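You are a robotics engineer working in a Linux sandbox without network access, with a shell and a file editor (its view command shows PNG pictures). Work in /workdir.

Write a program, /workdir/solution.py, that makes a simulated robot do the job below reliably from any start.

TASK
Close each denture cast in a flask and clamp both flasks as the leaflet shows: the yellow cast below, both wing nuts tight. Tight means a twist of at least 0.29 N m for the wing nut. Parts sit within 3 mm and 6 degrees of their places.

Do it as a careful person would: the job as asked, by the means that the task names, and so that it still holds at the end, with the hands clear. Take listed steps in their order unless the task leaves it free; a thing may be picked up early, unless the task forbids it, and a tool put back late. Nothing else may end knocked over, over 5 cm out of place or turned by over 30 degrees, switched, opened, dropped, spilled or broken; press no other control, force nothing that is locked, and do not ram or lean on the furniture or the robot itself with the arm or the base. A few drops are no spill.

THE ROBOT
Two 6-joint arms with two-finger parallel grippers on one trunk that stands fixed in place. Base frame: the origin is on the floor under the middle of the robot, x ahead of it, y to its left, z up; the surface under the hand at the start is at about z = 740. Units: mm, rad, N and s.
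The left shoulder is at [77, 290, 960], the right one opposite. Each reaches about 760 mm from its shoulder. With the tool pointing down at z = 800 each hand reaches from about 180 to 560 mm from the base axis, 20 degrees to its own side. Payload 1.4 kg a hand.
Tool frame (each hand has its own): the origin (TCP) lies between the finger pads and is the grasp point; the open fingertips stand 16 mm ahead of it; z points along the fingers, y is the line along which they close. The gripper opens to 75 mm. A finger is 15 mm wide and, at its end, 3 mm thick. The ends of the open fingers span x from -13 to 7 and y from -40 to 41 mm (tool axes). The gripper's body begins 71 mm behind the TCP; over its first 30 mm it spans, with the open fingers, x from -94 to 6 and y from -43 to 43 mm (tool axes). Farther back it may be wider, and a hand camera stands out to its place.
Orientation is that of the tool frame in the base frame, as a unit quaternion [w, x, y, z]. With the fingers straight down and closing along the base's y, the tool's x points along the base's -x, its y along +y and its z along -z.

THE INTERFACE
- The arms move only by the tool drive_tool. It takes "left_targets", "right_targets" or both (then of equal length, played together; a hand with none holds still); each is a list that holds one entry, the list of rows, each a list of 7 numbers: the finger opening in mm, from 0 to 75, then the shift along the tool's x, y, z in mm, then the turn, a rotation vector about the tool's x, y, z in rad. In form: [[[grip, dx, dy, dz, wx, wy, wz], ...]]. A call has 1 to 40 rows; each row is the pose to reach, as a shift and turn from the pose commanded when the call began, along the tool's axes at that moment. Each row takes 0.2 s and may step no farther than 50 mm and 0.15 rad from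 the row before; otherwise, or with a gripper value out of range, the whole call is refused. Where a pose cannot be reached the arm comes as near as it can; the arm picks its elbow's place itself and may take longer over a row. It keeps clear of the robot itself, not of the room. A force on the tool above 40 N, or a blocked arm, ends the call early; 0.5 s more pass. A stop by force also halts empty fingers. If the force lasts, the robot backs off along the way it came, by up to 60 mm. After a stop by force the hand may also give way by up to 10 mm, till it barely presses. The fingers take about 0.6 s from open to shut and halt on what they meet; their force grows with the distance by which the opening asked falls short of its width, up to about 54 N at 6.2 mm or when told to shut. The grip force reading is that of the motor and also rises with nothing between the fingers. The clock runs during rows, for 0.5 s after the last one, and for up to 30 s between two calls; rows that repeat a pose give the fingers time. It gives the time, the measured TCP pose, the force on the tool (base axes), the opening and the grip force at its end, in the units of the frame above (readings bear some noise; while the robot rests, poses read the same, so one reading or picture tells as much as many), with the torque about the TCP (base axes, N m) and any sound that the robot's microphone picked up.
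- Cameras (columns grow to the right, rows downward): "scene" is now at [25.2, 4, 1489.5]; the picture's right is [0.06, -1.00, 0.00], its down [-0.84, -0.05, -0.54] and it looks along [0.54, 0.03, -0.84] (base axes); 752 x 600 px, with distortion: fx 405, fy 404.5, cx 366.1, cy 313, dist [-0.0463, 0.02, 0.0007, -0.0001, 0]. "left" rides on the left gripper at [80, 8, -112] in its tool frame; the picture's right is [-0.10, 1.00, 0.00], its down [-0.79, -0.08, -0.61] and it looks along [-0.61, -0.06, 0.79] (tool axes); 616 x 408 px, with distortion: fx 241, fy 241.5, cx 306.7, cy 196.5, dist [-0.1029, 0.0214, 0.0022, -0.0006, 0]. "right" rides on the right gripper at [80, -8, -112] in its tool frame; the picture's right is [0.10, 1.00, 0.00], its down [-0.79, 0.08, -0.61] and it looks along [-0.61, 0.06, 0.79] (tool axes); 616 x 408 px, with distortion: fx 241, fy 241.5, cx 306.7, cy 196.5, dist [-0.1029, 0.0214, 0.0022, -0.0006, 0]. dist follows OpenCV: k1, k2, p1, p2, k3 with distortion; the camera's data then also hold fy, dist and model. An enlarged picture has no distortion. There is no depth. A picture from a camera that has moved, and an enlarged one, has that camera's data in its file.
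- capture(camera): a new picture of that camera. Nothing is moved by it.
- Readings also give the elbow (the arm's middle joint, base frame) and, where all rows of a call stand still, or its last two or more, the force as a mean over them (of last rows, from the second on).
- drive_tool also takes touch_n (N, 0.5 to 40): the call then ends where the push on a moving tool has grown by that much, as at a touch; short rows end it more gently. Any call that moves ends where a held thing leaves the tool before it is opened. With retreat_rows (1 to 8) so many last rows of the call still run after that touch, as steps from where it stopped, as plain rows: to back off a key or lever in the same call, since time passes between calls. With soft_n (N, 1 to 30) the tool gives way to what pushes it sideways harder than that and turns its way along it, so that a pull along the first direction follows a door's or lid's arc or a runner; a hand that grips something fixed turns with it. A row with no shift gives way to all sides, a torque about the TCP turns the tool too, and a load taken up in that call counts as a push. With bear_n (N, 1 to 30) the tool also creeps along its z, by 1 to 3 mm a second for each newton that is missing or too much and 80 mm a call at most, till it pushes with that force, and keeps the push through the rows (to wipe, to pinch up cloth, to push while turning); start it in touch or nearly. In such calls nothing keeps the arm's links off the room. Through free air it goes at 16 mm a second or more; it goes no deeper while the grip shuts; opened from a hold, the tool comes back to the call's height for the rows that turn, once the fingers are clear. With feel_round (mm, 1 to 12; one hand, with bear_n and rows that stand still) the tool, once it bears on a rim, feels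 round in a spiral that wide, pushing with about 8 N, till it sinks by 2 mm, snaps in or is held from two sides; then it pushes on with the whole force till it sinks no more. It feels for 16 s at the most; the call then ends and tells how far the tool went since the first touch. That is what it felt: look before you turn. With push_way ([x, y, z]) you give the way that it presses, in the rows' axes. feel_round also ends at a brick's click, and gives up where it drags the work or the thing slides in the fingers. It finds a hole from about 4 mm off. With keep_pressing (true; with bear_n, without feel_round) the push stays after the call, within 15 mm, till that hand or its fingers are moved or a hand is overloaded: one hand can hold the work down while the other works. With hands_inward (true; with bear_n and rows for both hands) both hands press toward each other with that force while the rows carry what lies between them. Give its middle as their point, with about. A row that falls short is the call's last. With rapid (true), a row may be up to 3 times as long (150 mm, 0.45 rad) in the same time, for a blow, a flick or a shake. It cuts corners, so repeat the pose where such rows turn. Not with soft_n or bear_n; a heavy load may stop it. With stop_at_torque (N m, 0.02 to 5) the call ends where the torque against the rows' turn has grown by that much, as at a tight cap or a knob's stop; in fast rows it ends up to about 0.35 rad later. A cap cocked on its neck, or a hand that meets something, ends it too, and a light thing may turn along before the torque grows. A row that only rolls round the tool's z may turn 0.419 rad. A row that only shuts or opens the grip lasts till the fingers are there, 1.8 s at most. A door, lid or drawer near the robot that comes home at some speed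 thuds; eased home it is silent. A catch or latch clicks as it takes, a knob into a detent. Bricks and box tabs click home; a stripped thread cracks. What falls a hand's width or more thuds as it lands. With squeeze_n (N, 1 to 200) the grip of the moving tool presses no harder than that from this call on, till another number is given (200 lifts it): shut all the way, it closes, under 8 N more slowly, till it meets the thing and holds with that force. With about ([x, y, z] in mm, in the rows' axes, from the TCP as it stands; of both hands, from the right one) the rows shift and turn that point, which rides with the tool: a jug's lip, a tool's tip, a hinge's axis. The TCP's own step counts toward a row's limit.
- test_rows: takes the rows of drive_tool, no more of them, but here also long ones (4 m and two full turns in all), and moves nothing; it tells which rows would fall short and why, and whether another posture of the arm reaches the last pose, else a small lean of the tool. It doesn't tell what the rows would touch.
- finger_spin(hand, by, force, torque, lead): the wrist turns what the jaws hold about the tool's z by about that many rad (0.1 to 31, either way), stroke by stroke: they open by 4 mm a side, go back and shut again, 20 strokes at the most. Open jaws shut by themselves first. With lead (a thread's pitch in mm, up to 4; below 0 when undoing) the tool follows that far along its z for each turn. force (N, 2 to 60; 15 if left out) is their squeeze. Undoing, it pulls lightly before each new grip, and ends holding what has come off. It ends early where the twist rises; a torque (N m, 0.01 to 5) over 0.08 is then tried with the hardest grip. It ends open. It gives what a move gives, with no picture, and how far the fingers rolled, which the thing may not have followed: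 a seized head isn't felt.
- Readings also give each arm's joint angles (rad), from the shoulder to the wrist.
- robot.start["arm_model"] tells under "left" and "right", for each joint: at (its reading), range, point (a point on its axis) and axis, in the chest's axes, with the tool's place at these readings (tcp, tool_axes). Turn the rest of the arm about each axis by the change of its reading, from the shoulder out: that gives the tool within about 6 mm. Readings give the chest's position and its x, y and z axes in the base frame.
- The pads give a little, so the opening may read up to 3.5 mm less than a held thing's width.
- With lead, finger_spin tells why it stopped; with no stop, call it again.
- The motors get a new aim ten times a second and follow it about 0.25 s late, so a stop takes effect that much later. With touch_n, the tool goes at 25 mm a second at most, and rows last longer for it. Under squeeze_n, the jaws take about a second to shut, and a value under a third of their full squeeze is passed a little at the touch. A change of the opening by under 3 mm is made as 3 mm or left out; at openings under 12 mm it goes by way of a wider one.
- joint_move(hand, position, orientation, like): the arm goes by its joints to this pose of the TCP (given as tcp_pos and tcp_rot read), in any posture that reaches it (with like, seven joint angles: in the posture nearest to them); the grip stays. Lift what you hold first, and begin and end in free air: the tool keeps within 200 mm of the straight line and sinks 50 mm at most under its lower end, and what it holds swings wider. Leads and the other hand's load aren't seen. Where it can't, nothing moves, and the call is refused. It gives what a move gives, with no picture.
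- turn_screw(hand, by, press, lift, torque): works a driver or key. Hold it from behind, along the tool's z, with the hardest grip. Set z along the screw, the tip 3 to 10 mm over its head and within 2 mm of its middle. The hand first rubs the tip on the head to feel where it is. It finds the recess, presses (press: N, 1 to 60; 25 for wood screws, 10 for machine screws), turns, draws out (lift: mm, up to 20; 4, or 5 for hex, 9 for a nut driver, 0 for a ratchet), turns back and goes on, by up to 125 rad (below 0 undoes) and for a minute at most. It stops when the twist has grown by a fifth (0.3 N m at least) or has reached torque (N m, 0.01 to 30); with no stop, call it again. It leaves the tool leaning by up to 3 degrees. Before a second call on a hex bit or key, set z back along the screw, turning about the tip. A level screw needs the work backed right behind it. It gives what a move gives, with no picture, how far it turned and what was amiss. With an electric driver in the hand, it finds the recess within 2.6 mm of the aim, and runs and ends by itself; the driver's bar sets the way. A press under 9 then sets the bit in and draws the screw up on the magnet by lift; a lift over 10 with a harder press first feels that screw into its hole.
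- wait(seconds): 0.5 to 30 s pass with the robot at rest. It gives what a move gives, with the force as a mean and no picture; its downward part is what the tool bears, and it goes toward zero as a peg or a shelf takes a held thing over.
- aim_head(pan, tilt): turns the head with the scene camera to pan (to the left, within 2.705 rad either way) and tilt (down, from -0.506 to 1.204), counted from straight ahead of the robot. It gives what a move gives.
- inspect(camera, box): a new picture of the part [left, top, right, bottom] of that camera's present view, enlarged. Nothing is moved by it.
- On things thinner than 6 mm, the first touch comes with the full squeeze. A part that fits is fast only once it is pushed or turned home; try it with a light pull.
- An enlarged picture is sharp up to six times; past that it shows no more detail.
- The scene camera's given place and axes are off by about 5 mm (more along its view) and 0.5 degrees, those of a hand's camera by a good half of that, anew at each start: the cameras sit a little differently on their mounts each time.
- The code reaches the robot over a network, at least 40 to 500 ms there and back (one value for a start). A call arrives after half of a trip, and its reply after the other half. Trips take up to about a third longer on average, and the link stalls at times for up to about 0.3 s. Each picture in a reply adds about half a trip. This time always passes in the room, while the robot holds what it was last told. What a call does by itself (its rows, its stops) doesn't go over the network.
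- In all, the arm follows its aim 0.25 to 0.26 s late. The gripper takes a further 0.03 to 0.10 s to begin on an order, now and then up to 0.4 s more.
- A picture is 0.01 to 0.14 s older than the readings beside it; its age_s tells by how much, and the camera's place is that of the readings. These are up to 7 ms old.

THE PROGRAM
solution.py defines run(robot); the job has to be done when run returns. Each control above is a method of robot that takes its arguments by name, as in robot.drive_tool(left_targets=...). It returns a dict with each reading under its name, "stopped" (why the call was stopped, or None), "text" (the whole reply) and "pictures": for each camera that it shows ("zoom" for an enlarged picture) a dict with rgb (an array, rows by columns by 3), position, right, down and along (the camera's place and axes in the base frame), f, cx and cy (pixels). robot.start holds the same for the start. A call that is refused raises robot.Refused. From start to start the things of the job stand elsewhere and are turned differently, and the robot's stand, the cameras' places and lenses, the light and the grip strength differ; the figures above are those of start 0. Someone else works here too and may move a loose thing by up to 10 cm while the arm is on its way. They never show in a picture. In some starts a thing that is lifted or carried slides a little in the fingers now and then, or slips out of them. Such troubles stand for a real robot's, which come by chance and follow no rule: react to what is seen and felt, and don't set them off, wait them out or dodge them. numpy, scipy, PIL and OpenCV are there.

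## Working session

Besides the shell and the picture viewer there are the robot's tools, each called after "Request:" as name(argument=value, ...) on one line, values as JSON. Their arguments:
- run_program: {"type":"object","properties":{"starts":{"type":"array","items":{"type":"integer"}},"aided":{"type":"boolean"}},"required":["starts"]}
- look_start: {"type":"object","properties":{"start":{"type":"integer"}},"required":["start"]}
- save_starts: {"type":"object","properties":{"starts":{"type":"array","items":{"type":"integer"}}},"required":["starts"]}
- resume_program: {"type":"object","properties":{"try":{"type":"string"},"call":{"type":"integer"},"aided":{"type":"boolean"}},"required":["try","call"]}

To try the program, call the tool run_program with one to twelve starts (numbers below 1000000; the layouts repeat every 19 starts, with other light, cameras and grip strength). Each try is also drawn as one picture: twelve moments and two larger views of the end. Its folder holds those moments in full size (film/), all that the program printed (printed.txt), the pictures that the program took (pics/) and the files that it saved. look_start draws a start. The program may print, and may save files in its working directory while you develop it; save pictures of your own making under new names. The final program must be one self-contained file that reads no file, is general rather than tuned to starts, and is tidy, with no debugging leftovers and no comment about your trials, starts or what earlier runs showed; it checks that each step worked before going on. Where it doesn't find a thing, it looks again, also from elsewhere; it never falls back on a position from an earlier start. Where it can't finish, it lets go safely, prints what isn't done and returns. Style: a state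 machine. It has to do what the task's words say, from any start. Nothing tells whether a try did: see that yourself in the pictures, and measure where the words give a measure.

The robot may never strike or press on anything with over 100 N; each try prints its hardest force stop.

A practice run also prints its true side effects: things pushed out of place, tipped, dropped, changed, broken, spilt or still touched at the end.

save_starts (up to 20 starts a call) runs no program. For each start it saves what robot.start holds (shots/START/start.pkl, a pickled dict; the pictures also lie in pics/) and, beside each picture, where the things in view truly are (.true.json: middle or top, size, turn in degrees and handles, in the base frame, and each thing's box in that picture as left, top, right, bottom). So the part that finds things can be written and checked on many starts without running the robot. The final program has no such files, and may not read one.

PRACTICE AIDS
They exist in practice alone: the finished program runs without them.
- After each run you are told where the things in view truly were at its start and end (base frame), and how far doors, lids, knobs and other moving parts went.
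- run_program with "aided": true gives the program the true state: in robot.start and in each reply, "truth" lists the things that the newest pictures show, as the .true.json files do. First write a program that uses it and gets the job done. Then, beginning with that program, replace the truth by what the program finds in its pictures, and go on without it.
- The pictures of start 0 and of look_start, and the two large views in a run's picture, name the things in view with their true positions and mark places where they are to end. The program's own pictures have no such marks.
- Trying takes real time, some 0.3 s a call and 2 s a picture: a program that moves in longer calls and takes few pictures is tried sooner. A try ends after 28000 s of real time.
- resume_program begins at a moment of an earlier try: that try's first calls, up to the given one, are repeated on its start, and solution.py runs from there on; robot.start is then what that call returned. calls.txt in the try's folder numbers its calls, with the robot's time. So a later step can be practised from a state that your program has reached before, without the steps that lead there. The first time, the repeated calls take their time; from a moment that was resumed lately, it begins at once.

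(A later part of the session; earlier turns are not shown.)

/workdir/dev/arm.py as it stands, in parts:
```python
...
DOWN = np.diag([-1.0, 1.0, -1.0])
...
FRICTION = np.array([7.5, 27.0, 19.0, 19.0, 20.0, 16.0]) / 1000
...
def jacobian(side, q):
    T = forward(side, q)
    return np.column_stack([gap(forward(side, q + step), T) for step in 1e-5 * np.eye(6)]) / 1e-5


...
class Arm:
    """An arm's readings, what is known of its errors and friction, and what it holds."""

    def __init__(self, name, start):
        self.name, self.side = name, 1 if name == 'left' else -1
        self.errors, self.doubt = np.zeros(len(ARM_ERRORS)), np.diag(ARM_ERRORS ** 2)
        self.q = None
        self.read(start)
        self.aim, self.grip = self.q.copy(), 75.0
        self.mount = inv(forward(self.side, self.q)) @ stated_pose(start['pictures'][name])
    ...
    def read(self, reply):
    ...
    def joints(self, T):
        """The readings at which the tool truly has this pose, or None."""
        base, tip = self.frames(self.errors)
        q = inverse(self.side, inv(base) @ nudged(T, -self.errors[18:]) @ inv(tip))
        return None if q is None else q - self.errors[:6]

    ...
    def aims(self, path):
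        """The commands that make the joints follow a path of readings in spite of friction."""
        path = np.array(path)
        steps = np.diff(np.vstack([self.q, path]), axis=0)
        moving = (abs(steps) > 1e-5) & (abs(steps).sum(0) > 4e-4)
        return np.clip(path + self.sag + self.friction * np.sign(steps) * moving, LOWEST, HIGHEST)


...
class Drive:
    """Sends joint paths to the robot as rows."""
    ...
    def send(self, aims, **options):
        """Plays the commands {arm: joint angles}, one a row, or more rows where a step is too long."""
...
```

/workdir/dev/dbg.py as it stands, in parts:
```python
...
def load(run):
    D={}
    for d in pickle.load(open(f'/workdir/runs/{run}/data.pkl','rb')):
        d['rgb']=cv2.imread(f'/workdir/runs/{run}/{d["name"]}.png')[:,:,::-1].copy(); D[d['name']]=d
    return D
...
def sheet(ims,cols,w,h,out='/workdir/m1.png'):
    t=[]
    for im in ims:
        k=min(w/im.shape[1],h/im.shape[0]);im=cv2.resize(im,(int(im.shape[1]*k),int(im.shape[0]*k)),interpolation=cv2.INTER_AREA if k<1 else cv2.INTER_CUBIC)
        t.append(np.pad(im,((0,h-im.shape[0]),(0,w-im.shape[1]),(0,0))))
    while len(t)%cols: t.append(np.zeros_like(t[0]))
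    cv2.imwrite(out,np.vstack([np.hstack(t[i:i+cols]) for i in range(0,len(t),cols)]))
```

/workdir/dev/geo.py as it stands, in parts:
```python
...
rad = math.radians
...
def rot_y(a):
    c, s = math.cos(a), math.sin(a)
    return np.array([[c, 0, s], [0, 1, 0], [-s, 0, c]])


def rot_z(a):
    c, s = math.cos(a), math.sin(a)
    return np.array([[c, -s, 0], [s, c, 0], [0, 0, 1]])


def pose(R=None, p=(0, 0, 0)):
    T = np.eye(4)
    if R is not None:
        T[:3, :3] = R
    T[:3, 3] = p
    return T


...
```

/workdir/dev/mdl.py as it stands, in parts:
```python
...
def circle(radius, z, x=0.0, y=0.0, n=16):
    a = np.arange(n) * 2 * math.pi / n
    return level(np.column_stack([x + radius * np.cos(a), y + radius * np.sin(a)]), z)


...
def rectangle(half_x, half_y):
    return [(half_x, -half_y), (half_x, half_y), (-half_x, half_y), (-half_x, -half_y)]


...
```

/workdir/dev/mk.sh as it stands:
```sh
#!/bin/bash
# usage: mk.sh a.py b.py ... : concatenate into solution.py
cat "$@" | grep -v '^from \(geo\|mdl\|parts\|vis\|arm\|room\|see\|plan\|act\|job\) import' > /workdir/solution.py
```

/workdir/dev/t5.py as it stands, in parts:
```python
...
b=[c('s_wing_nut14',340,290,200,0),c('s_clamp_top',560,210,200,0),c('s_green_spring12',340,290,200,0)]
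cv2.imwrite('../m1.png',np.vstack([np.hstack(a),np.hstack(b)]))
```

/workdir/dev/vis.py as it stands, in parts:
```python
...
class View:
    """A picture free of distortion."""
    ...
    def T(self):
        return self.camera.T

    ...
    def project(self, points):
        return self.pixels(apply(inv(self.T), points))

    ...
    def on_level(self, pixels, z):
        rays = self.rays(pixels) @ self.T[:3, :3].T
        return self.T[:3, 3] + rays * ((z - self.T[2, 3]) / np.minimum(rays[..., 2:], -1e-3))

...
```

Request:
run_program(starts=[1,8], aided=true)

```text
start 1: the program ran to its end; ended at 134 s after 99 calls; force stops 0; side effects: none; picture: runs/010_start1/film.png
truly, at the start (base frame, mm): flask clamp middle [468.0, 33.0, 838.0], turned -97.0 degrees; flask bottom middle [387.0, 243.0, 753.0], turned 5.0 degrees; yellow denture cast middle [320.0, -372.0, 753.0], turned 60.0 degrees; flask ring middle [348.0, 399.0, 756.0], turned 8.0 degrees; flask lid middle [295.0, -189.0, 745.0], turned -33.0 degrees; flask bottom middle [627.0, 468.0, 753.0], turned 67.0 degrees; blue denture cast middle [477.0, -353.0, 753.0], turned 115.0 degrees; flask ring middle [513.0, 285.0, 756.0], turned 12.0 degrees; flask lid middle [479.0, -137.0, 745.0], turned 79.0 degrees; pressure plate middle [310.0, 9.0, 745.0], turned -90.0 degrees; red yoke middle [598.0, -134.0, 746.0], turned -82.0 degrees; green spring middle [578.0, 165.0, 755.0], turned 145.0 degrees; green spring middle [599.0, 106.0, 755.0], turned -172.0 degrees; wing nut middle [498.0, 181.0, 751.0], turned -112.0 degrees; wing nut middle [468.0, 414.0, 751.0], turned 41.0 degrees
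truly, at the end (base frame, mm): flask clamp middle [468.0, 33.0, 838.0], turned -97.0 degrees; flask bottom middle [387.0, 243.0, 753.0], turned 5.0 degrees; yellow denture cast middle [320.0, -372.0, 753.0], turned 60.0 degrees; flask ring middle [348.0, 399.0, 756.0], turned 8.0 degrees; flask lid middle [295.0, -189.0, 745.0], turned -33.0 degrees; flask bottom middle [627.0, 468.0, 753.0], turned 67.0 degrees; blue denture cast middle [477.0, -353.0, 753.0], turned 115.0 degrees; flask ring middle [513.0, 285.0, 756.0], turned 12.0 degrees; flask lid middle [479.0, -137.0, 745.0], turned 79.0 degrees; pressure plate middle [310.0, 9.0, 745.0], turned -90.0 degrees; red yoke middle [598.0, -134.0, 746.0], turned -82.0 degrees; green spring middle [578.0, 165.0, 755.0], turned 145.0 degrees; green spring middle [599.0, 106.0, 755.0], turned -172.0 degrees; wing nut middle [498.0, 181.0, 751.0], turned -112.0 degrees; wing nut middle [468.0, 414.0, 751.0], turned 41.0 degrees
9.2  -2.   -1.7] mm [-1.2 -0.7 -2.6]
down err [-1.9  5.8  6.4 -5.2  1.5  1.8] lag [  1.9  21.2  12.6 -13.8  -1.5  -1.8] mm [-1.5 -0.4 -3. ]
far err [-2.5  5.8  6.3  4.6  2.6  3. ] lag [ 10.   21.2 -25.3  14.4  17.4 -19. ] mm [-3.7 -0.6 -3. ]
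fix err [-2.7 -1.7  3.5 -0.9 -2.5 -0.9] lag [ 10.2 -25.3 -22.5 -18.1 -17.5 -15.1] mm [-0.6 -1.2 -0.4]
fix err [-2.6  2.4  5.4  2.9  2.6  4. ] lag [ 10.1  24.6 -24.4  16.1  17.4  12. ] mm [-2.7 -0.6 -1.8]
small err [-4.4  0.8  4.1 -0.2 -1.5  4.7] lag [ 11.9  -0.8 -23.1 -18.8 -18.5 -20.7] mm [-1.3 -1.7 -1.2]
fix err [-4.  -7.1  2.4  1.4  3.6 -4.4] lag [ 11.5 -19.9 -21.4  -1.4  16.4 -11.6] mm [-0.2 -0.6  1.6]
small err [-3.9 -3.7  1.2  2.  -0.6 -1.4] lag [ 11.4 -23.3  17.8 -21.  -19.4 -14.6] mm [-0.3 -1.3  0.7]
fix err [-1.6  4.1  2.8 -3.   3.5 -1.4] lag [  9.1  22.9 -21.8 -16.   16.5  17.4] mm [-0.4  0.1 -1.7]
small err [ 0.   1.3  9.8 -0.9 -0.2  3. ] lag [ -0.   25.7 -28.8  19.9 -19.8  13. ] mm [-3.3 -0.3 -2.7]
fix err [-1.4 -1.2  0.8  7.4  0.1 -1.9] lag [  1.4 -25.8 -19.8  11.6  -0.1 -14.1] mm [-1.8 -0.5  0.2]
down err [-0.4  8.9  1.7  0.4  0.6 -4. ] lag [  0.4  18.1  17.3 -19.4  -0.6   4. ] mm [-1.3 -0.  -2.9]
down err [-0.   7.2 -0.5  5.8 -0.1 -3.9] lag [  0.   19.8  19.5 -24.8   0.1   3.9] mm [-1.8 -0.1 -1.9]
far err [ 2.3 -2.7  2.1  1.6 -1.1 -1.8] lag [ -9.8 -24.3  16.9 -20.6  21.1  17.8] mm [-0.9  0.6  0.2]
fix err [ 1.1  6.5  2.2 -7.4  4.3  5.1] lag [ -8.6  20.5 -21.2 -11.6  15.7  10.9] mm [ 0.2  0.9 -2.1]
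fix err [ 0.8 -3.5  0.1 -3.1 -1.  -2. ] lag [ -8.3 -23.5 -19.1  22.1 -19.  -14. ] mm [1.1 0.1 1.1]
small err [ 3.1  9.8  6.1 -0.9  3.4  2.5] lag [  4.4  17.2 -25.1  19.9  -3.4  13.5] mm [-2.9  1.6 -4.3]
fix err [-2.  -0.6  3.4  3.4 -0.4 -0.4] lag [ -5.5 -26.4 -22.4  15.6 -19.6 -15.6] mm [-1.9 -0.6 -0.8]
small err [ 4.6  8.3 -1.4  3.1  2.5 -4.9] lag [  2.9  18.7  20.4 -22.1  17.5 -11.1] mm [-0.9  2.  -2. ]
fix err [-0.6 -2.   1.   2.1 -2.7 -2. ] lag [ -6.9 -25.   18.  -21.1 -17.3  18. ] mm [-0.6 -0.6  0.2]
small err [ 0.3  0.9  3.9 -0.4 -0.1 -1.2] lag [  7.2  26.1 -22.9 -18.6  20.1  17.2] mm [-1.3  0.2 -1.3]
fix err [-1.3 -2.5 -0.4  1.8 -0.9  3.8] lag [  1.3 -24.5 -18.6  -1.8   0.9  12.2] mm [-0.2 -0.6  0.7]
down err [ 0.2  5.1  3.3  2.3 -1.1 -0.2] lag [ -0.2  21.9  15.7 -21.3   1.1   0.2] mm [-2.3 -0.  -2.4]
down err [-0.2  3.1  4.9  3.8 -1.3 -0.2] lag [  0.2  23.9  14.1 -22.8   1.3   0.2] mm [-3.  -0.1 -2.3]
park err [ 0.1 -5.6  9.1 -1.2 -3.2  5. ] lag [ -7.6 -21.4 -28.1  20.2 -16.8  11. ] mm [-1.5  1.4 -0.8]

start 8: the program ran to its end; ended at 131 s after 99 calls; force stops 0; side effects: none; picture: runs/010_start8/film.png
truly, at the start (base frame, mm): flask clamp middle [503.0, -32.0, 838.0], turned -93.0 degrees; flask bottom middle [399.0, 130.0, 753.0], turned -90.0 degrees; yellow denture cast middle [382.0, -403.0, 753.0], turned 140.0 degrees; flask ring middle [405.0, 345.0, 756.0], turned 77.0 degrees; flask lid middle [394.0, -248.0, 745.0], turned -170.0 degrees; flask bottom middle [517.0, 145.0, 753.0], turned 178.0 degrees; blue denture cast middle [596.0, -384.0, 753.0], turned -14.0 degrees; flask ring middle [569.0, 266.0, 756.0], turned 97.0 degrees; flask lid middle [519.0, -254.0, 745.0], turned 85.0 degrees; pressure plate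 middle [365.0, -75.0, 745.0], turned -99.0 degrees; red yoke middle [630.0, -233.0, 746.0], turned -105.0 degrees; green spring middle [624.0, -22.0, 755.0], turned 103.0 degrees; green spring middle [330.0, 54.0, 755.0], turned 91.0 degrees; wing nut middle [453.0, 247.0, 751.0], turned 8.0 degrees; wing nut middle [667.0, 310.0, 751.0], turned 73.0 degrees
truly, at the end (base frame, mm): flask clamp middle [503.0, -32.0, 838.0], turned -93.0 degrees; flask bottom middle [399.0, 130.0, 753.0], turned -90.0 degrees; yellow denture cast middle [382.0, -403.0, 753.0], turned 140.0 degrees; flask ring middle [405.0, 345.0, 756.0], turned 77.0 degrees; flask lid middle [394.0, -248.0, 745.0], turned -170.0 degrees; flask bottom middle [517.0, 145.0, 753.0], turned 178.0 degrees; blue denture cast middle [596.0, -384.0, 753.0], turned -14.0 degrees; flask ring middle [569.0, 266.0, 756.0], turned 97.0 degrees; flask lid middle [519.0, -254.0, 745.0], turned 85.0 degrees; pressure plate middle [365.0, -75.0, 745.0], turned -99.0 degrees; red yoke middle [630.0, -233.0, 746.0], turned -105.0 degrees; green spring middle [624.0, -22.0, 755.0], turned 103.0 degrees; green spring middle [330.0, 54.0, 755.0], turned 91.0 degrees; wing nut middle [453.0, 247.0, 751.0], turned 8.0 degrees; wing nut middle [667.0, 310.0, 751.0], turned 73.0 degrees
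3.6  -1.7] mm [-2.7 -0.  -2.6]
down err [-2.2  4.2  7.8 -4.2  3.4  1.8] lag [  2.2  22.8  11.2 -14.8  -3.4  -1.8] mm [-2.1 -0.2 -2.9]
far err [-2.  13.4 -7.4  5.4  2.7  7.9] lag [  9.5  13.6 -11.6  13.6  -2.7 -23.9] mm [-0.1 -0.3 -2. ]
fix err [ 0.7  4.6  0.   0.7 -2.4  3. ] lag [  6.8 -31.6  19.  -19.7 -17.6 -19. ] mm [-0.6 -0.3 -1.4]
fix err [-4.6  1.6 -0.6  0.2  2.4 -1.1] lag [ -2.9 -28.6   0.6 -19.2  17.6 -14.9] mm [ 0.3 -1.  -0.2]
small err [-2.2  4.   0.   3.7  0.6  0.6] lag [  9.7  23.   -0.   15.3 -20.6 -16.6] mm [-1.1 -0.7 -1.1]
fix err [-0.5 -0.7  0.2  1.6 -1.6 -1.4] lag [  8.  -26.3  -0.2 -20.6 -18.4 -14.6] mm [-0.3 -0.4  0.1]
small err [ 0.3  0.6  2.3  1.9 -0.5  1.6] lag [  7.2 -27.6  16.7 -20.9 -19.5 -17.6] mm [-1.3 -0.1 -0.7]
fix err [-0.9 -1.1 -5.6 -0.2  3.9 -3.4] lag [  0.9 -25.9 -13.4 -18.8  16.1 -12.6] mm [2.1 0.5 1.8]
small err [-3.4  7.5 -8.7  3.1  4.7 -1.8] lag [ -4.1  19.5 -10.3  15.9 -24.7  17.8] mm [ 1.8 -0.1  0. ]
fix err [ 1.2  7.7 -0.4 -0.7  2.5  5.1] lag [  6.3 -34.7  19.4 -18.3 -22.5  10.9] mm [-0.6  0.7 -2. ]
down err [-1.9  5.1  7.  -2.5  4.9  3.1] lag [  1.9  21.9  12.  -16.5  -4.9  -3.1] mm [-2.4  0.  -2.9]
down err [-1.3  1.  12.2 -6.1  3.2  3. ] lag [  1.3  26.    6.8 -12.9  -3.2  -3. ] mm [-3.1 -0.1 -2.9]
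far err [-2.  -4.1  6.   5.1 -6.4 -5.7] lag [ -5.5 -22.9  13.  -24.1  26.4  21.7] mm [-2.7 -1.3 -0.7]
fix err [ 3.3  5.   3.9 -3.1 -4.2  1.2] lag [  4.2  22.  -22.9 -15.9  24.2  14.8] mm [-1.1  0.3 -2.5]
fix err [-1.2  0.6  2.  -2.6 -2.9 -0.9] lag [ -6.3 -27.6 -21.   21.6  22.9 -15.1] mm [-0.1 -0.8 -0.7]
small err [-0.4  2.8  3.7  4.8  3.2 -0.5] lag [  7.9  24.2 -22.7  14.2  16.8 -15.5] mm [-2.6  0.6 -1.8]
fix err [ 1.3  0.3 -5.8  2.7 -2.4  4.4] lag [  6.2 -27.3 -13.2 -21.7 -17.6  11.6] mm [ 1.1 -0.2  1.2]
small err [-2.6 -1.7  5.5  1.3 -0.7  2. ] lag [ -4.9   1.7  13.5 -20.3  20.7 -18. ] mm [-2.1 -0.9 -1. ]
fix err [ 1.9 -0.9  5.3 -4.1  1.1 -2.8] lag [  5.6  27.9 -24.3 -14.9  18.9 -13.2] mm [-0.7  0.9 -0.9]
small err [-3.1  5.7  1.6  6.5  0.3 -1.3] lag [ 10.6  21.3 -20.6  12.5  19.7  17.3] mm [-2.5 -0.7 -2.3]
fix err [-1.8  1.9  0.7  1.5 -0.1  5.8] lag [  9.3 -28.9 -19.7 -20.5   0.1  10.2] mm [-0.9 -0.7 -0.8]
down err [-3.8  0.8  7.3  5.7 -0.2  3.8] lag [  3.8  26.2  11.7 -24.7   0.2  -3.8] mm [-4.1 -1.1 -2.3]
down err [-1.1  6.7  1.8  4.2  0.3  3.8] lag [  1.1  20.3  17.2 -23.2  -0.3  -3.8] mm [-2.5 -0.3 -2.5]
park err [ -1.4 -12.4  12.6  -2.9  -5.5   0.1] lag [ -6.1 -14.6 -31.6  21.9 -14.5  15.9] mm [-2.3  1.8 -0.1]
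```

```bash
cd /workdir/dev; head -24 ../runs/010_start1/printed.txt; cat > t7.py <<'E'
from arm import *
import pickle
import matplotlib; matplotlib.use('Agg'); import matplotlib.pyplot as plt
np.set_printoptions(linewidth=200,suppress=True,precision=1)
fig,ax=plt.subplots(4,6,figsize=(21,13))
L=pickle.load(open('../runs/010_start1/log.pkl','rb'))
for r,h in enumerate(('left','right')):
    X=[]
    for n,tag,q0,path,a,q,F,M in L:
        if n!=h: continue
        J=jacobian(1 if h=='left' else -1,q);tau=J.T@np.r_[F/1000,M]
        X.append(np.r_[(a[-1]-q)*1000,tau,(q-q0)*1000,q,['far','fix','small','down','park'].index(tag)])
    X=np.array(X)
    for j in range(6):
        ax[2*r,j].scatter(X[:,j],X[:,6+j],c=X[:,-1],cmap='jet');print(h,j,np.polyfit(X[:,j]/1000,X[:,6+j],1))
        ax[2*r+1,j].scatter(np.clip(X[:,12+j],-30,30),X[:,j],c=X[:,-1],cmap='jet');ax[2*r+1,j].grid()
plt.tight_layout();plt.savefig('../m1.png',dpi=80)
E
python3 t7.py
```

```text
anchor [-0.1 -0.1  0.1  0.2 -0.1 -0. ]
park err [-3.7 -6.9  7.8 -1.3 22.4  3. ] lag [ 11.2 -20.1  11.2 -17.7  -2.4 -19. ] mm [-3.2 -0.3 -0.2]
anchor [0. 0. 0. 0. 0. 0.]
park err [  2.2  -2.7   0.3   6.1 -10.1   3. ] lag [ -9.7 -24.3  18.7  12.9  -9.9  13. ] mm [-1.9  0.9  0.7]
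far err [-0.8  4.8  6.8 12.1 -2.4  4.5] lag [ -6.7  22.2  12.2 -31.1 -17.6 -20.5] mm [-5.8 -2.1 -3.5]
fix err [ 4.6 -4.   6.5  4.7  2.8 -2.6] lag [  2.9 -23.  -25.5 -23.7  17.2 -13.4] mm [-3.5  1.3 -0.5]
fix err [-0.9  8.  -0.7  4.6 -4.5  0.4] lag [ -6.6  19.  -18.3 -23.6 -15.5  15.6] mm [-1.4 -1.4 -2.5]
wait [-0.9  9.8 -2.1  5.2 -6.4  0.5]
wait [-0.8  9.8 -4.1  5.2 -6.4  0.5]
small err [ 2.5  1.5  1.6 -1.6  0.7 -1.2] lag [-10.  -28.5  -1.6 -17.4  19.3  17.2] mm [-0.6  0.8 -0.8]
fix err [ 1.9  0.3  1.  -0.6 -2.7  0.7] lag [ -9.4 -27.3 -20.   19.6 -17.3  15.3] mm [-0.3  0.1 -0.4]
small err [ 2.2 11.  -3.5 -1.2  1.9 -1.5] lag [ -9.7  16.  -15.5  20.2  18.1  17.5] mm [ 0.2  1.1 -2.3]
fix err [ 1.4  7.8 -0.5 -0.5 -2.5  0.2] lag [ -8.9 -34.8  19.5  19.5 -17.5  15.8] mm [-0.5 -0.1 -2.2]
small err [-2.5  1.4  4.3  1.4  3.5  3.8] lag [ -5.  -28.4  14.7 -20.4  16.5  12.2] mm [-2.1 -0.8 -1.5]
fix err [ 2.8 -1.8  4.2 -0.2  0.6  2.7] lag [  4.7 -25.2 -23.2 -18.8 -20.6 -18.7] mm [-1.6  0.6 -0.5]
down err [ 0.7 11.2  0.1  9.3  1.2  2.7] lag [ -0.7  15.8  18.9 -28.3  -1.2  -2.7] mm [-3.8 -0.4 -3.6]
down err [-2.1  7.3  7.8  1.   2.7  2.8] lag [  2.1  19.7  11.2 -20.   -2.7  -2.8] mm [-4.1 -1.2 -4. ]
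far err [ 3.3  3.3  1.6 -7.9  2.1 -2. ] lag [-10.8  23.7 -20.6  26.9  17.9 -14. ] mm [ 0.9  1.9 -1.5]
fix err [ 1.7  0.6  3.  -3.7 -1.7  2.1] lag [ -9.2 -27.6 -22.   22.7 -18.3  13.9] mm [-0.2  0.3 -1. ]
fix err [ 2.   0.4  2.7 -1.8  2.4 -1.9] lag [ -9.5 -27.4 -21.7  20.8  17.6 -14.1] mm [-0.6  1.2 -0.7]
small err [ 3.9  2.   5.1 -7.5  1.1 -1.1] lag [  3.6  -2.  -24.1  26.5 -21.1  17.1] mm [-0.1  1.8 -2. ]
fix err [-0.8 -0.  -1.2  1.2 -2.8 -1.1] lag [ -6.7 -27.  -17.8  17.8 -17.2  17.1] mm [ 0.2 -0.7  0.2]
small err [ 0.6 -3.5  3.7  1.4 -3.3 -0.6] lag [  6.9  30.5 -22.7  17.6 -16.7 -15.4] mm [-1.1 -0.5  0.3]
fix err [-4.2  4.  -4.2 -0.1  0.8  2.4] lag [ -3.3  23.  -14.8 -18.9  19.2  13.6] mm [ 1.3 -1.4 -0.4]Traceback (most recent call last):
  File "/workdir/dev/t7.py", line 3, in <module>
    import matplotlib; matplotlib.use('Agg'); import matplotlib.pyplot as plt
    ^^^^^^^^^^^^^^^^^
ModuleNotFoundError: No module named 'matplotlib'
```

View /workdir/m1.png

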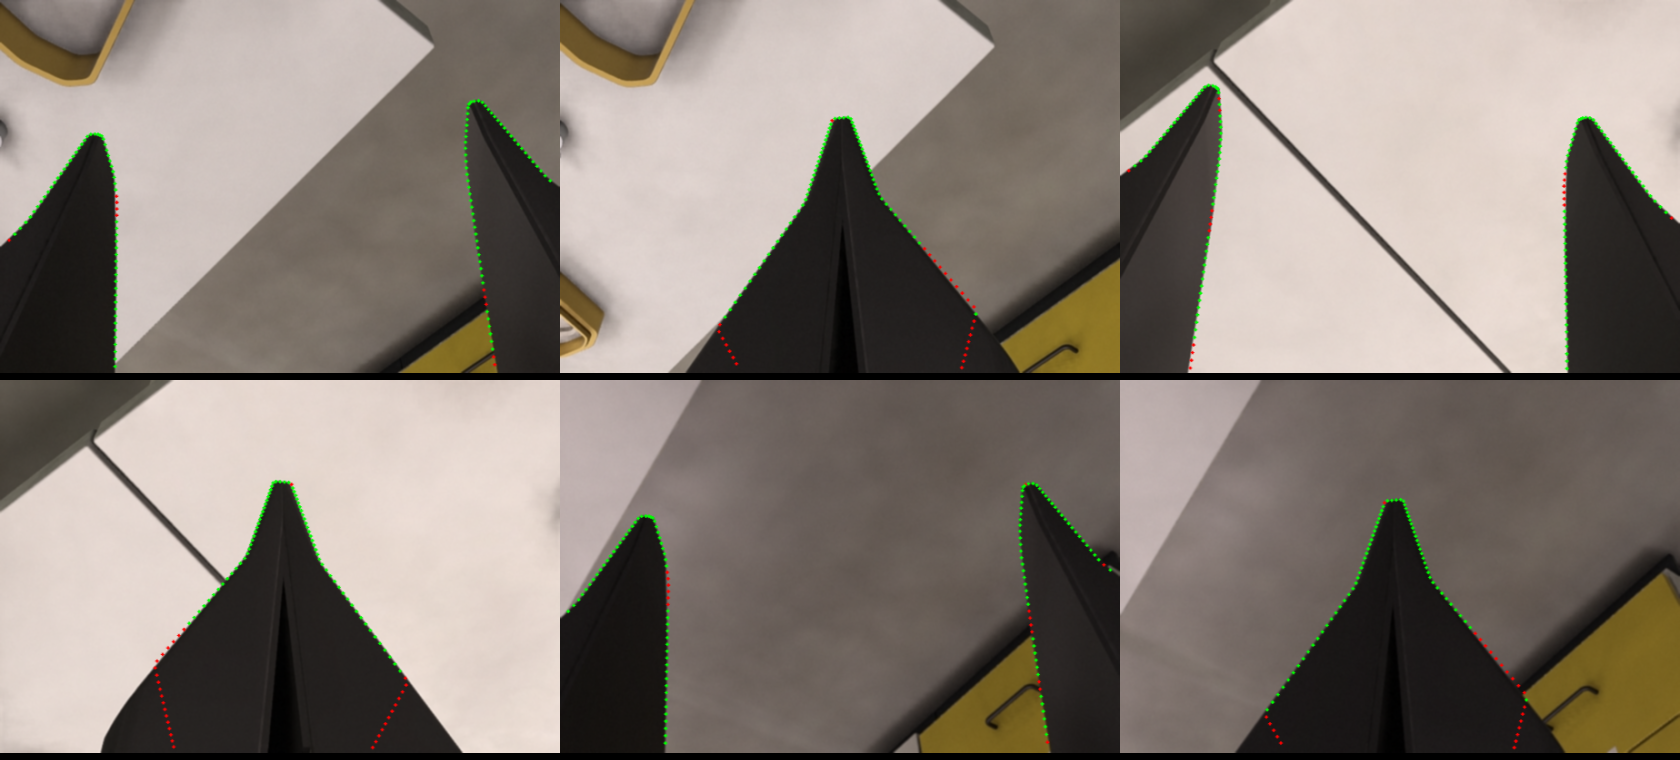

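```bash
cd /workdir/dev; cat > plot.py <<'E'
import numpy as np,cv2
COL=[(200,0,0),(0,150,0),(0,0,220),(200,0,200),(0,160,200),(90,90,90),(160,160,0)]
def plot(x,y,c=None,title='',w=300,h=240,line=False):
    x,y=np.asarray(x,float),np.asarray(y,float);im=np.full((h,w,3),255,np.uint8);c=np.zeros(len(x),int) if c is None else np.asarray(c,int)
    def sc(v,n):
        lo,hi=v.min(),v.max()+1e-9;s=10**np.floor(np.log10((hi-lo)/3));s*=[1,2,2,5,5,5,5,10,10,10,10][int((hi-lo)/3/s)-1] if (hi-lo)/s>7 else 1
        return (lambda a:(12+(a-lo)/(hi-lo)*(n-24))),np.arange(np.ceil(lo/s),hi/s)*s
    fx,tx=sc(x,w);fy,ty=sc(y,h)
    for t in tx: cv2.line(im,(int(fx(t)),0),(int(fx(t)),h),(215,)*3);cv2.putText(im,'%g'%t,(int(fx(t)),h-2),0,.35,0)
    for t in ty: cv2.line(im,(0,h-int(fy(t))),(w,h-int(fy(t))),(215,)*3);cv2.putText(im,'%g'%t,(0,h-int(fy(t))),0,.35,0)
    P=np.column_stack([fx(x),h-fy(y)]).astype(int).tolist()
    for i,(p,k) in enumerate(zip(P,c)):
        cv2.circle(im,tuple(p),2,COL[k%7],-1)
        if line and i and c[i-1]==k: cv2.line(im,tuple(P[i-1]),tuple(p),COL[k%7])
    cv2.putText(im,title,(40,12),0,.45,0);cv2.rectangle(im,(0,0),(w-1,h-1),0);return im
def grid(rows,out='/workdir/m1.png'): cv2.imwrite(out,np.vstack([np.hstack(r) for r in rows]))
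E
cat > t7.py <<'E'
from arm import *
from plot import *
import pickle
np.set_printoptions(linewidth=200,suppress=True,precision=1)
L=pickle.load(open('../runs/010_start1/log.pkl','rb'));rows=[]
for r,h in enumerate(('left','right')):
    X=[]
    for n,tag,q0,path,a,q,F,M in L:
        if n!=h: continue
        J=jacobian(1 if h=='left' else -1,q);tau=J.T@np.r_[F/1000,M]
        X.append(np.r_[(a[-1]-q)*1000,tau,(q-q0)*1000,q,['far','fix','small','down','park'].index(tag)])
    X=np.array(X)
    rows.append([plot(X[:,j],X[:,6+j],X[:,-1],'tau/lag %d'%j) for j in range(6)])
    rows.append([plot(np.clip(X[:,12+j],-30,30),X[:,j],X[:,-1],'lag/move') for j in range(6)])
grid(rows)
E
python3 t7.py
```

```text
(no output)
```

View /workdir/m1.png

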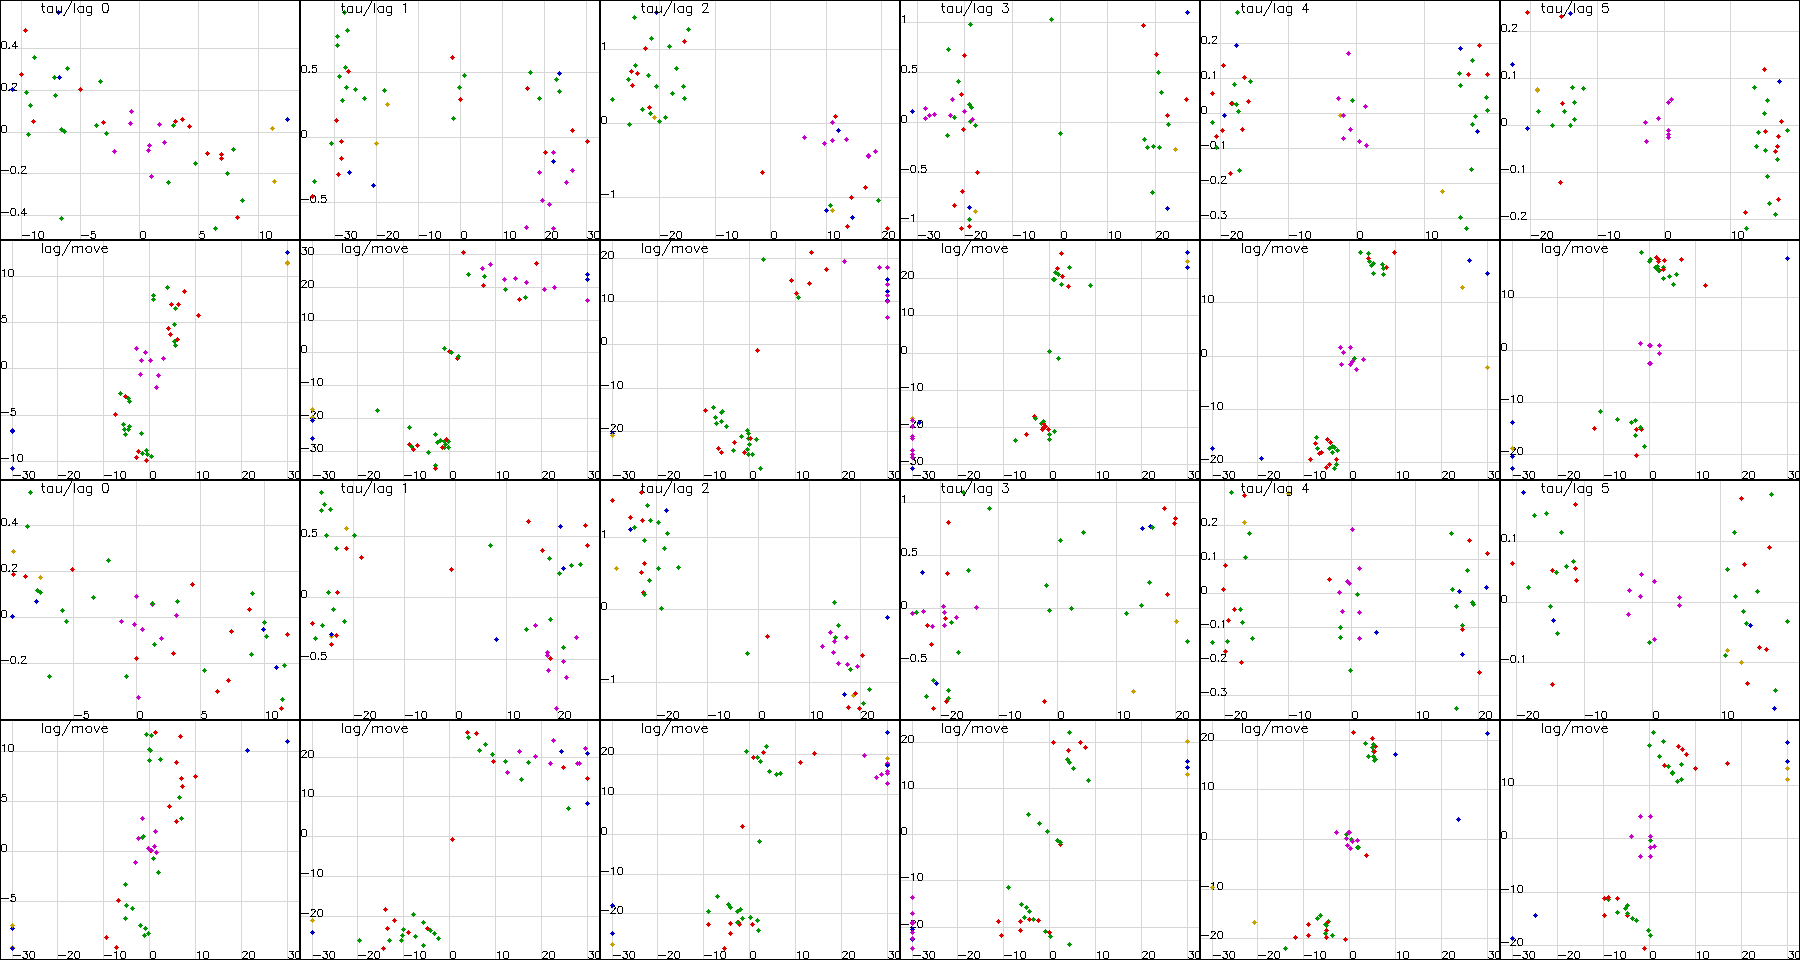

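```bash
cd /workdir/dev; cat > e6.py <<'E'
from arm import *
import pickle
def tl(p,yaw=0,pitch=0,roll=0): return pose(rot_z(rad(yaw))@rot_y(-rad(pitch))@rot_z(rad(roll))@DOWN,p)
def run(robot):
    np.set_printoptions(linewidth=200,suppress=True,precision=1)
    d=Drive(robot);log=[]
    def go(arm,q):
        n=2+int(abs(q-arm.q).max()/.08);s=np.linspace(0,1,n+1)[1:];s=s*s*(3-2*s)
        d.send({arm:list(arm.aims(arm.q+np.outer(s,q-arm.q)))})
    for arm in d.arms: go(arm,np.array([1.1*arm.side,0,1.65,1.45,0,0]))
    arm=d.arms[0];q=arm.joints(tl([330,330,850],0,8,0));go(arm,q);d.send({arm:[q]})
    th=robot.start['truth'];j=(4,2) if abs([t for t in (th['things'] if isinstance(th,dict) else th) if 'clamp' in t['name']][0]['centre'][0]-468)<2 else (0,1)
    for j in j:
        a=arm.q.copy();f=FRICTION[j]*1000
        for k in np.r_[0,np.arange(f-8,f+26,1.5),10,0,np.arange(26-f+8,26-f-12,-1.5)]:
            b=a.copy();b[j]+=k/1000;d.send({arm:[b]})
            p=robot.inspect(camera='left',box=[200,30,420,176])['pictures']['zoom']
            log.append((j,b,arm.q.copy(),p))
    pickle.dump(log,open('log.pkl','wb'))
E
./mk.sh geo.py mdl.py parts.py vis.py arm.py e6.py
```

```text
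(no output)
```

Request:
run_program(starts=[1,8], aided=true)

```text
start 1: the program ran to its end; ended at 87 s after 166 calls; force stops 0; side effects: none; picture: runs/011_start1/film.png
truly, at the start (base frame, mm): flask clamp middle [468.0, 33.0, 838.0], turned -97.0 degrees; flask bottom middle [387.0, 243.0, 753.0], turned 5.0 degrees; yellow denture cast middle [320.0, -372.0, 753.0], turned 60.0 degrees; flask ring middle [348.0, 399.0, 756.0], turned 8.0 degrees; flask lid middle [295.0, -189.0, 745.0], turned -33.0 degrees; flask bottom middle [627.0, 468.0, 753.0], turned 67.0 degrees; blue denture cast middle [477.0, -353.0, 753.0], turned 115.0 degrees; flask ring middle [513.0, 285.0, 756.0], turned 12.0 degrees; flask lid middle [479.0, -137.0, 745.0], turned 79.0 degrees; pressure plate middle [310.0, 9.0, 745.0], turned -90.0 degrees; red yoke middle [598.0, -134.0, 746.0], turned -82.0 degrees; green spring middle [578.0, 165.0, 755.0], turned 145.0 degrees; green spring middle [599.0, 106.0, 755.0], turned -172.0 degrees; wing nut middle [498.0, 181.0, 751.0], turned -112.0 degrees; wing nut middle [468.0, 414.0, 751.0], turned 41.0 degrees
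truly, at the end (base frame, mm): flask clamp middle [468.0, 33.0, 838.0], turned -97.0 degrees; flask bottom middle [387.0, 243.0, 753.0], turned 5.0 degrees; yellow denture cast middle [320.0, -372.0, 753.0], turned 60.0 degrees; flask ring middle [348.0, 399.0, 756.0], turned 8.0 degrees; flask lid middle [295.0, -189.0, 745.0], turned -33.0 degrees; flask bottom middle [627.0, 468.0, 753.0], turned 67.0 degrees; blue denture cast middle [477.0, -353.0, 753.0], turned 115.0 degrees; flask ring middle [513.0, 285.0, 756.0], turned 12.0 degrees; flask lid middle [479.0, -137.0, 745.0], turned 79.0 degrees; pressure plate middle [310.0, 9.0, 745.0], turned -90.0 degrees; red yoke middle [598.0, -134.0, 746.0], turned -82.0 degrees; green spring middle [578.0, 165.0, 755.0], turned 145.0 degrees; green spring middle [599.0, 106.0, 755.0], turned -172.0 degrees; wing nut middle [498.0, 181.0, 751.0], turned -112.0 degrees; wing nut middle [468.0, 414.0, 751.0], turned 41.0 degrees

start 8: the program ran to its end; ended at 80 s after 166 calls; force stops 0; side effects: none; picture: runs/011_start8/film.png
truly, at the start (base frame, mm): flask clamp middle [503.0, -32.0, 838.0], turned -93.0 degrees; flask bottom middle [399.0, 130.0, 753.0], turned -90.0 degrees; yellow denture cast middle [382.0, -403.0, 753.0], turned 140.0 degrees; flask ring middle [405.0, 345.0, 756.0], turned 77.0 degrees; flask lid middle [394.0, -248.0, 745.0], turned -170.0 degrees; flask bottom middle [517.0, 145.0, 753.0], turned 178.0 degrees; blue denture cast middle [596.0, -384.0, 753.0], turned -14.0 degrees; flask ring middle [569.0, 266.0, 756.0], turned 97.0 degrees; flask lid middle [519.0, -254.0, 745.0], turned 85.0 degrees; pressure plate middle [365.0, -75.0, 745.0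], turned -99.0 degrees; red yoke middle [630.0, -233.0, 746.0], turned -105.0 degrees; green spring middle [624.0, -22.0, 755.0], turned 103.0 degrees; green spring middle [330.0, 54.0, 755.0], turned 91.0 degrees; wing nut middle [453.0, 247.0, 751.0], turned 8.0 degrees; wing nut middle [667.0, 310.0, 751.0], turned 73.0 degrees
truly, at the end (base frame, mm): flask clamp middle [503.0, -32.0, 838.0], turned -93.0 degrees; flask bottom middle [399.0, 130.0, 753.0], turned -90.0 degrees; yellow denture cast middle [382.0, -403.0, 753.0], turned 140.0 degrees; flask ring middle [405.0, 345.0, 756.0], turned 77.0 degrees; flask lid middle [394.0, -248.0, 745.0], turned -170.0 degrees; flask bottom middle [517.0, 145.0, 753.0], turned 178.0 degrees; blue denture cast middle [596.0, -384.0, 753.0], turned -14.0 degrees; flask ring middle [569.0, 266.0, 756.0], turned 97.0 degrees; flask lid middle [519.0, -254.0, 745.0], turned 85.0 degrees; pressure plate middle [365.0, -75.0, 745.0], turned -99.0 degrees; red yoke middle [630.0, -233.0, 746.0], turned -105.0 degrees; green spring middle [624.0, -22.0, 755.0], turned 103.0 degrees; green spring middle [330.0, 54.0, 755.0], turned 91.0 degrees; wing nut middle [453.0, 247.0, 751.0], turned 8.0 degrees; wing nut middle [667.0, 310.0, 751.0], turned 73.0 degrees
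```

```bash
cd /workdir/dev; cat > t8.py <<'E'
from arm import *
from plot import *
import pickle
np.set_printoptions(linewidth=200,suppress=True,precision=1)
rows=[]
for s in(1,8):
    L=pickle.load(open('../runs/011_start%d/log.pkl'%s,'rb'))
    for j in sorted({l[0] for l in L}):
        X=[l for l in L if l[0]==j];g0=cv2.cvtColor(X[0][3]['rgb'],cv2.COLOR_RGB2GRAY)
        pts=cv2.goodFeaturesToTrack(g0[:300],40,.03,10);sh=[];pr=[]
        v0=View(X[0][3]);W=v0.on_level(pts[:,0],755)
        for _,b,q,p in X:
            p1,st,_=cv2.calcOpticalFlowPyrLK(g0,cv2.cvtColor(p['rgb'],cv2.COLOR_RGB2GRAY),pts,None,winSize=(25,25),maxLevel=3)
            sh.append(np.median((p1-pts)[:,0],0));pr.append(np.median(View(p).project(W)-pts[:,0],0))
        sh,pr=np.array(sh),np.array(pr);c=np.array([x[1]-X[0][1] for x in X])*1000;Q=np.array([x[2]-X[0][2] for x in X])*1000;n=len(X);t=np.arange(n)
        rows.append([plot(c[:,j],Q[:,j],title='reading/cmd %d'%j,line=True,w=400),plot(np.tile(t,6),Q.T.ravel(),np.repeat(np.arange(6),n),'readings',line=True,w=450),
          plot(np.tile(t,2),np.r_[sh[:,0],pr[:,0]],np.repeat([0,2],n),'u true(blue) pred(red)',line=True,w=450),plot(np.tile(t,2),np.r_[sh[:,1],pr[:,1]],np.repeat([0,2],n),'v',line=True,w=450)])
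grid(rows);print(X[0][3]['f'])
E
python3 t8.py
```

```text
621.5
```

View /workdir/m1.png

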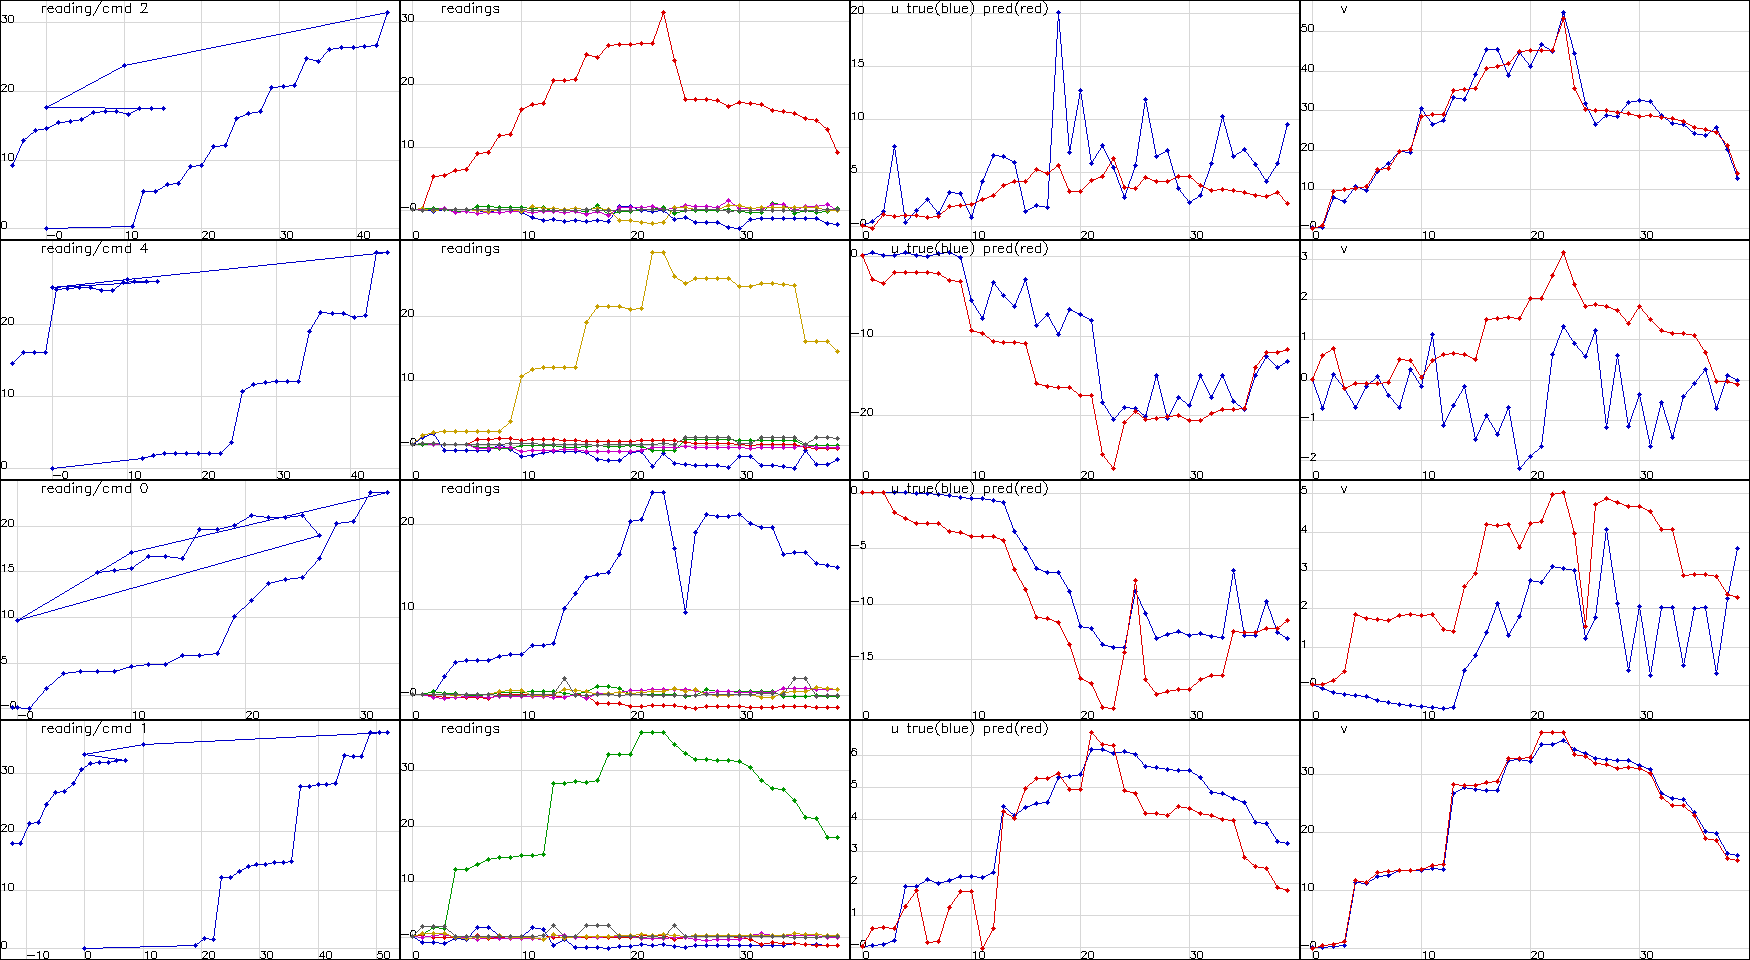

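```bash
cd /workdir/dev; cat > t9.py <<'E'
from dbg import *
L=pickle.load(open('../runs/011_start1/log.pkl','rb'));X=[l for l in L if l[0]==2]
ims=[X[17][3]['rgb'][:,:,::-1]]
for a,b in((17,18),(18,19),(19,20),(26,27),(32,33)): ims.append(np.clip(128+2*(X[a][3]['rgb'].astype(int)-X[b][3]['rgb']),0,255).astype(np.uint8))
sheet(ims,3,500,335)
E
python3 t9.py
```

```text
(no output)
```

View /workdir/m1.png

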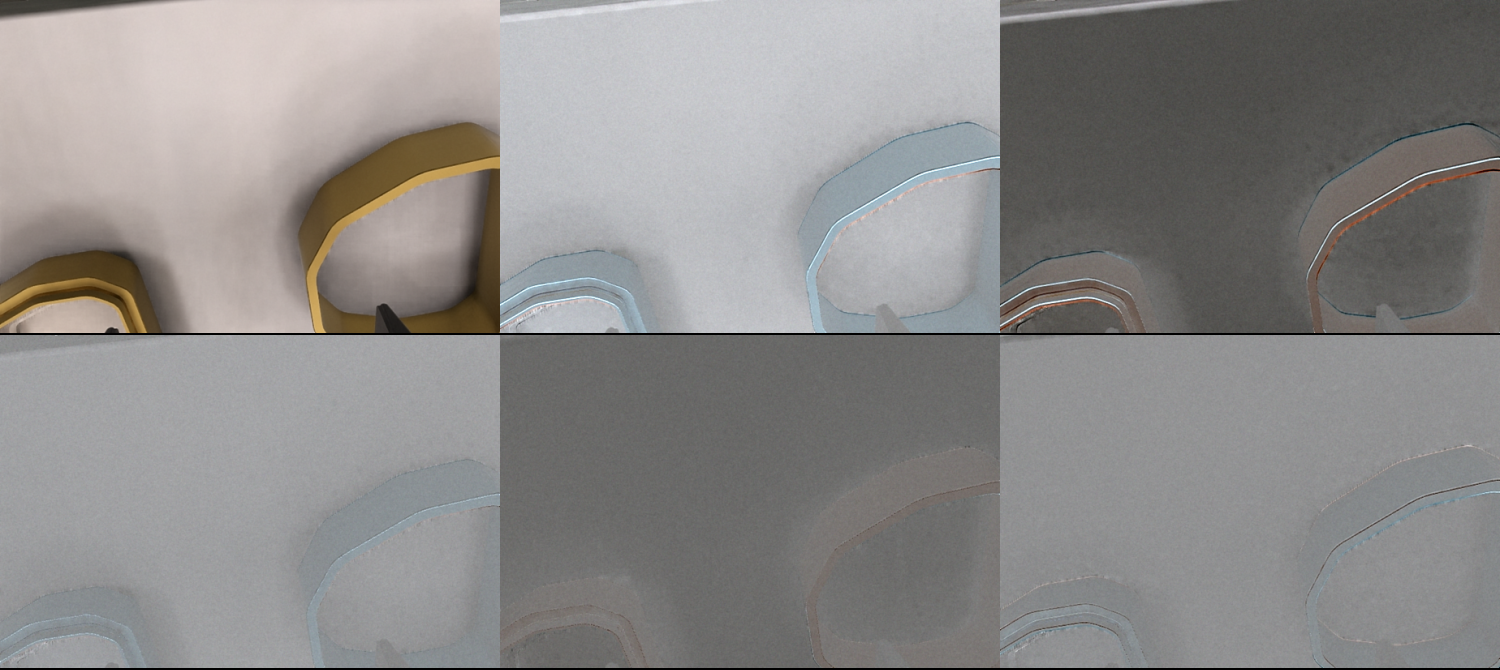

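```bash
cd /workdir/dev; python3 - <<'E'
s=open('t8.py').read()
s=s.replace("rows=[]","rows=[]\ndef G(im):\n    g=np.log(im.astype(np.float32)[...,2]+20);return np.clip(128+150*(g-cv2.GaussianBlur(g,(0,0),6)),0,255).astype(np.uint8)")
s=s.replace("cv2.cvtColor(X[0][3]['rgb'],cv2.COLOR_RGB2GRAY)","G(X[0][3]['rgb'])").replace("cv2.cvtColor(p['rgb'],cv2.COLOR_RGB2GRAY)","G(p['rgb'])")
open('t8.py','w').write(s)
E
python3 t8.py
```

```text
621.5
```

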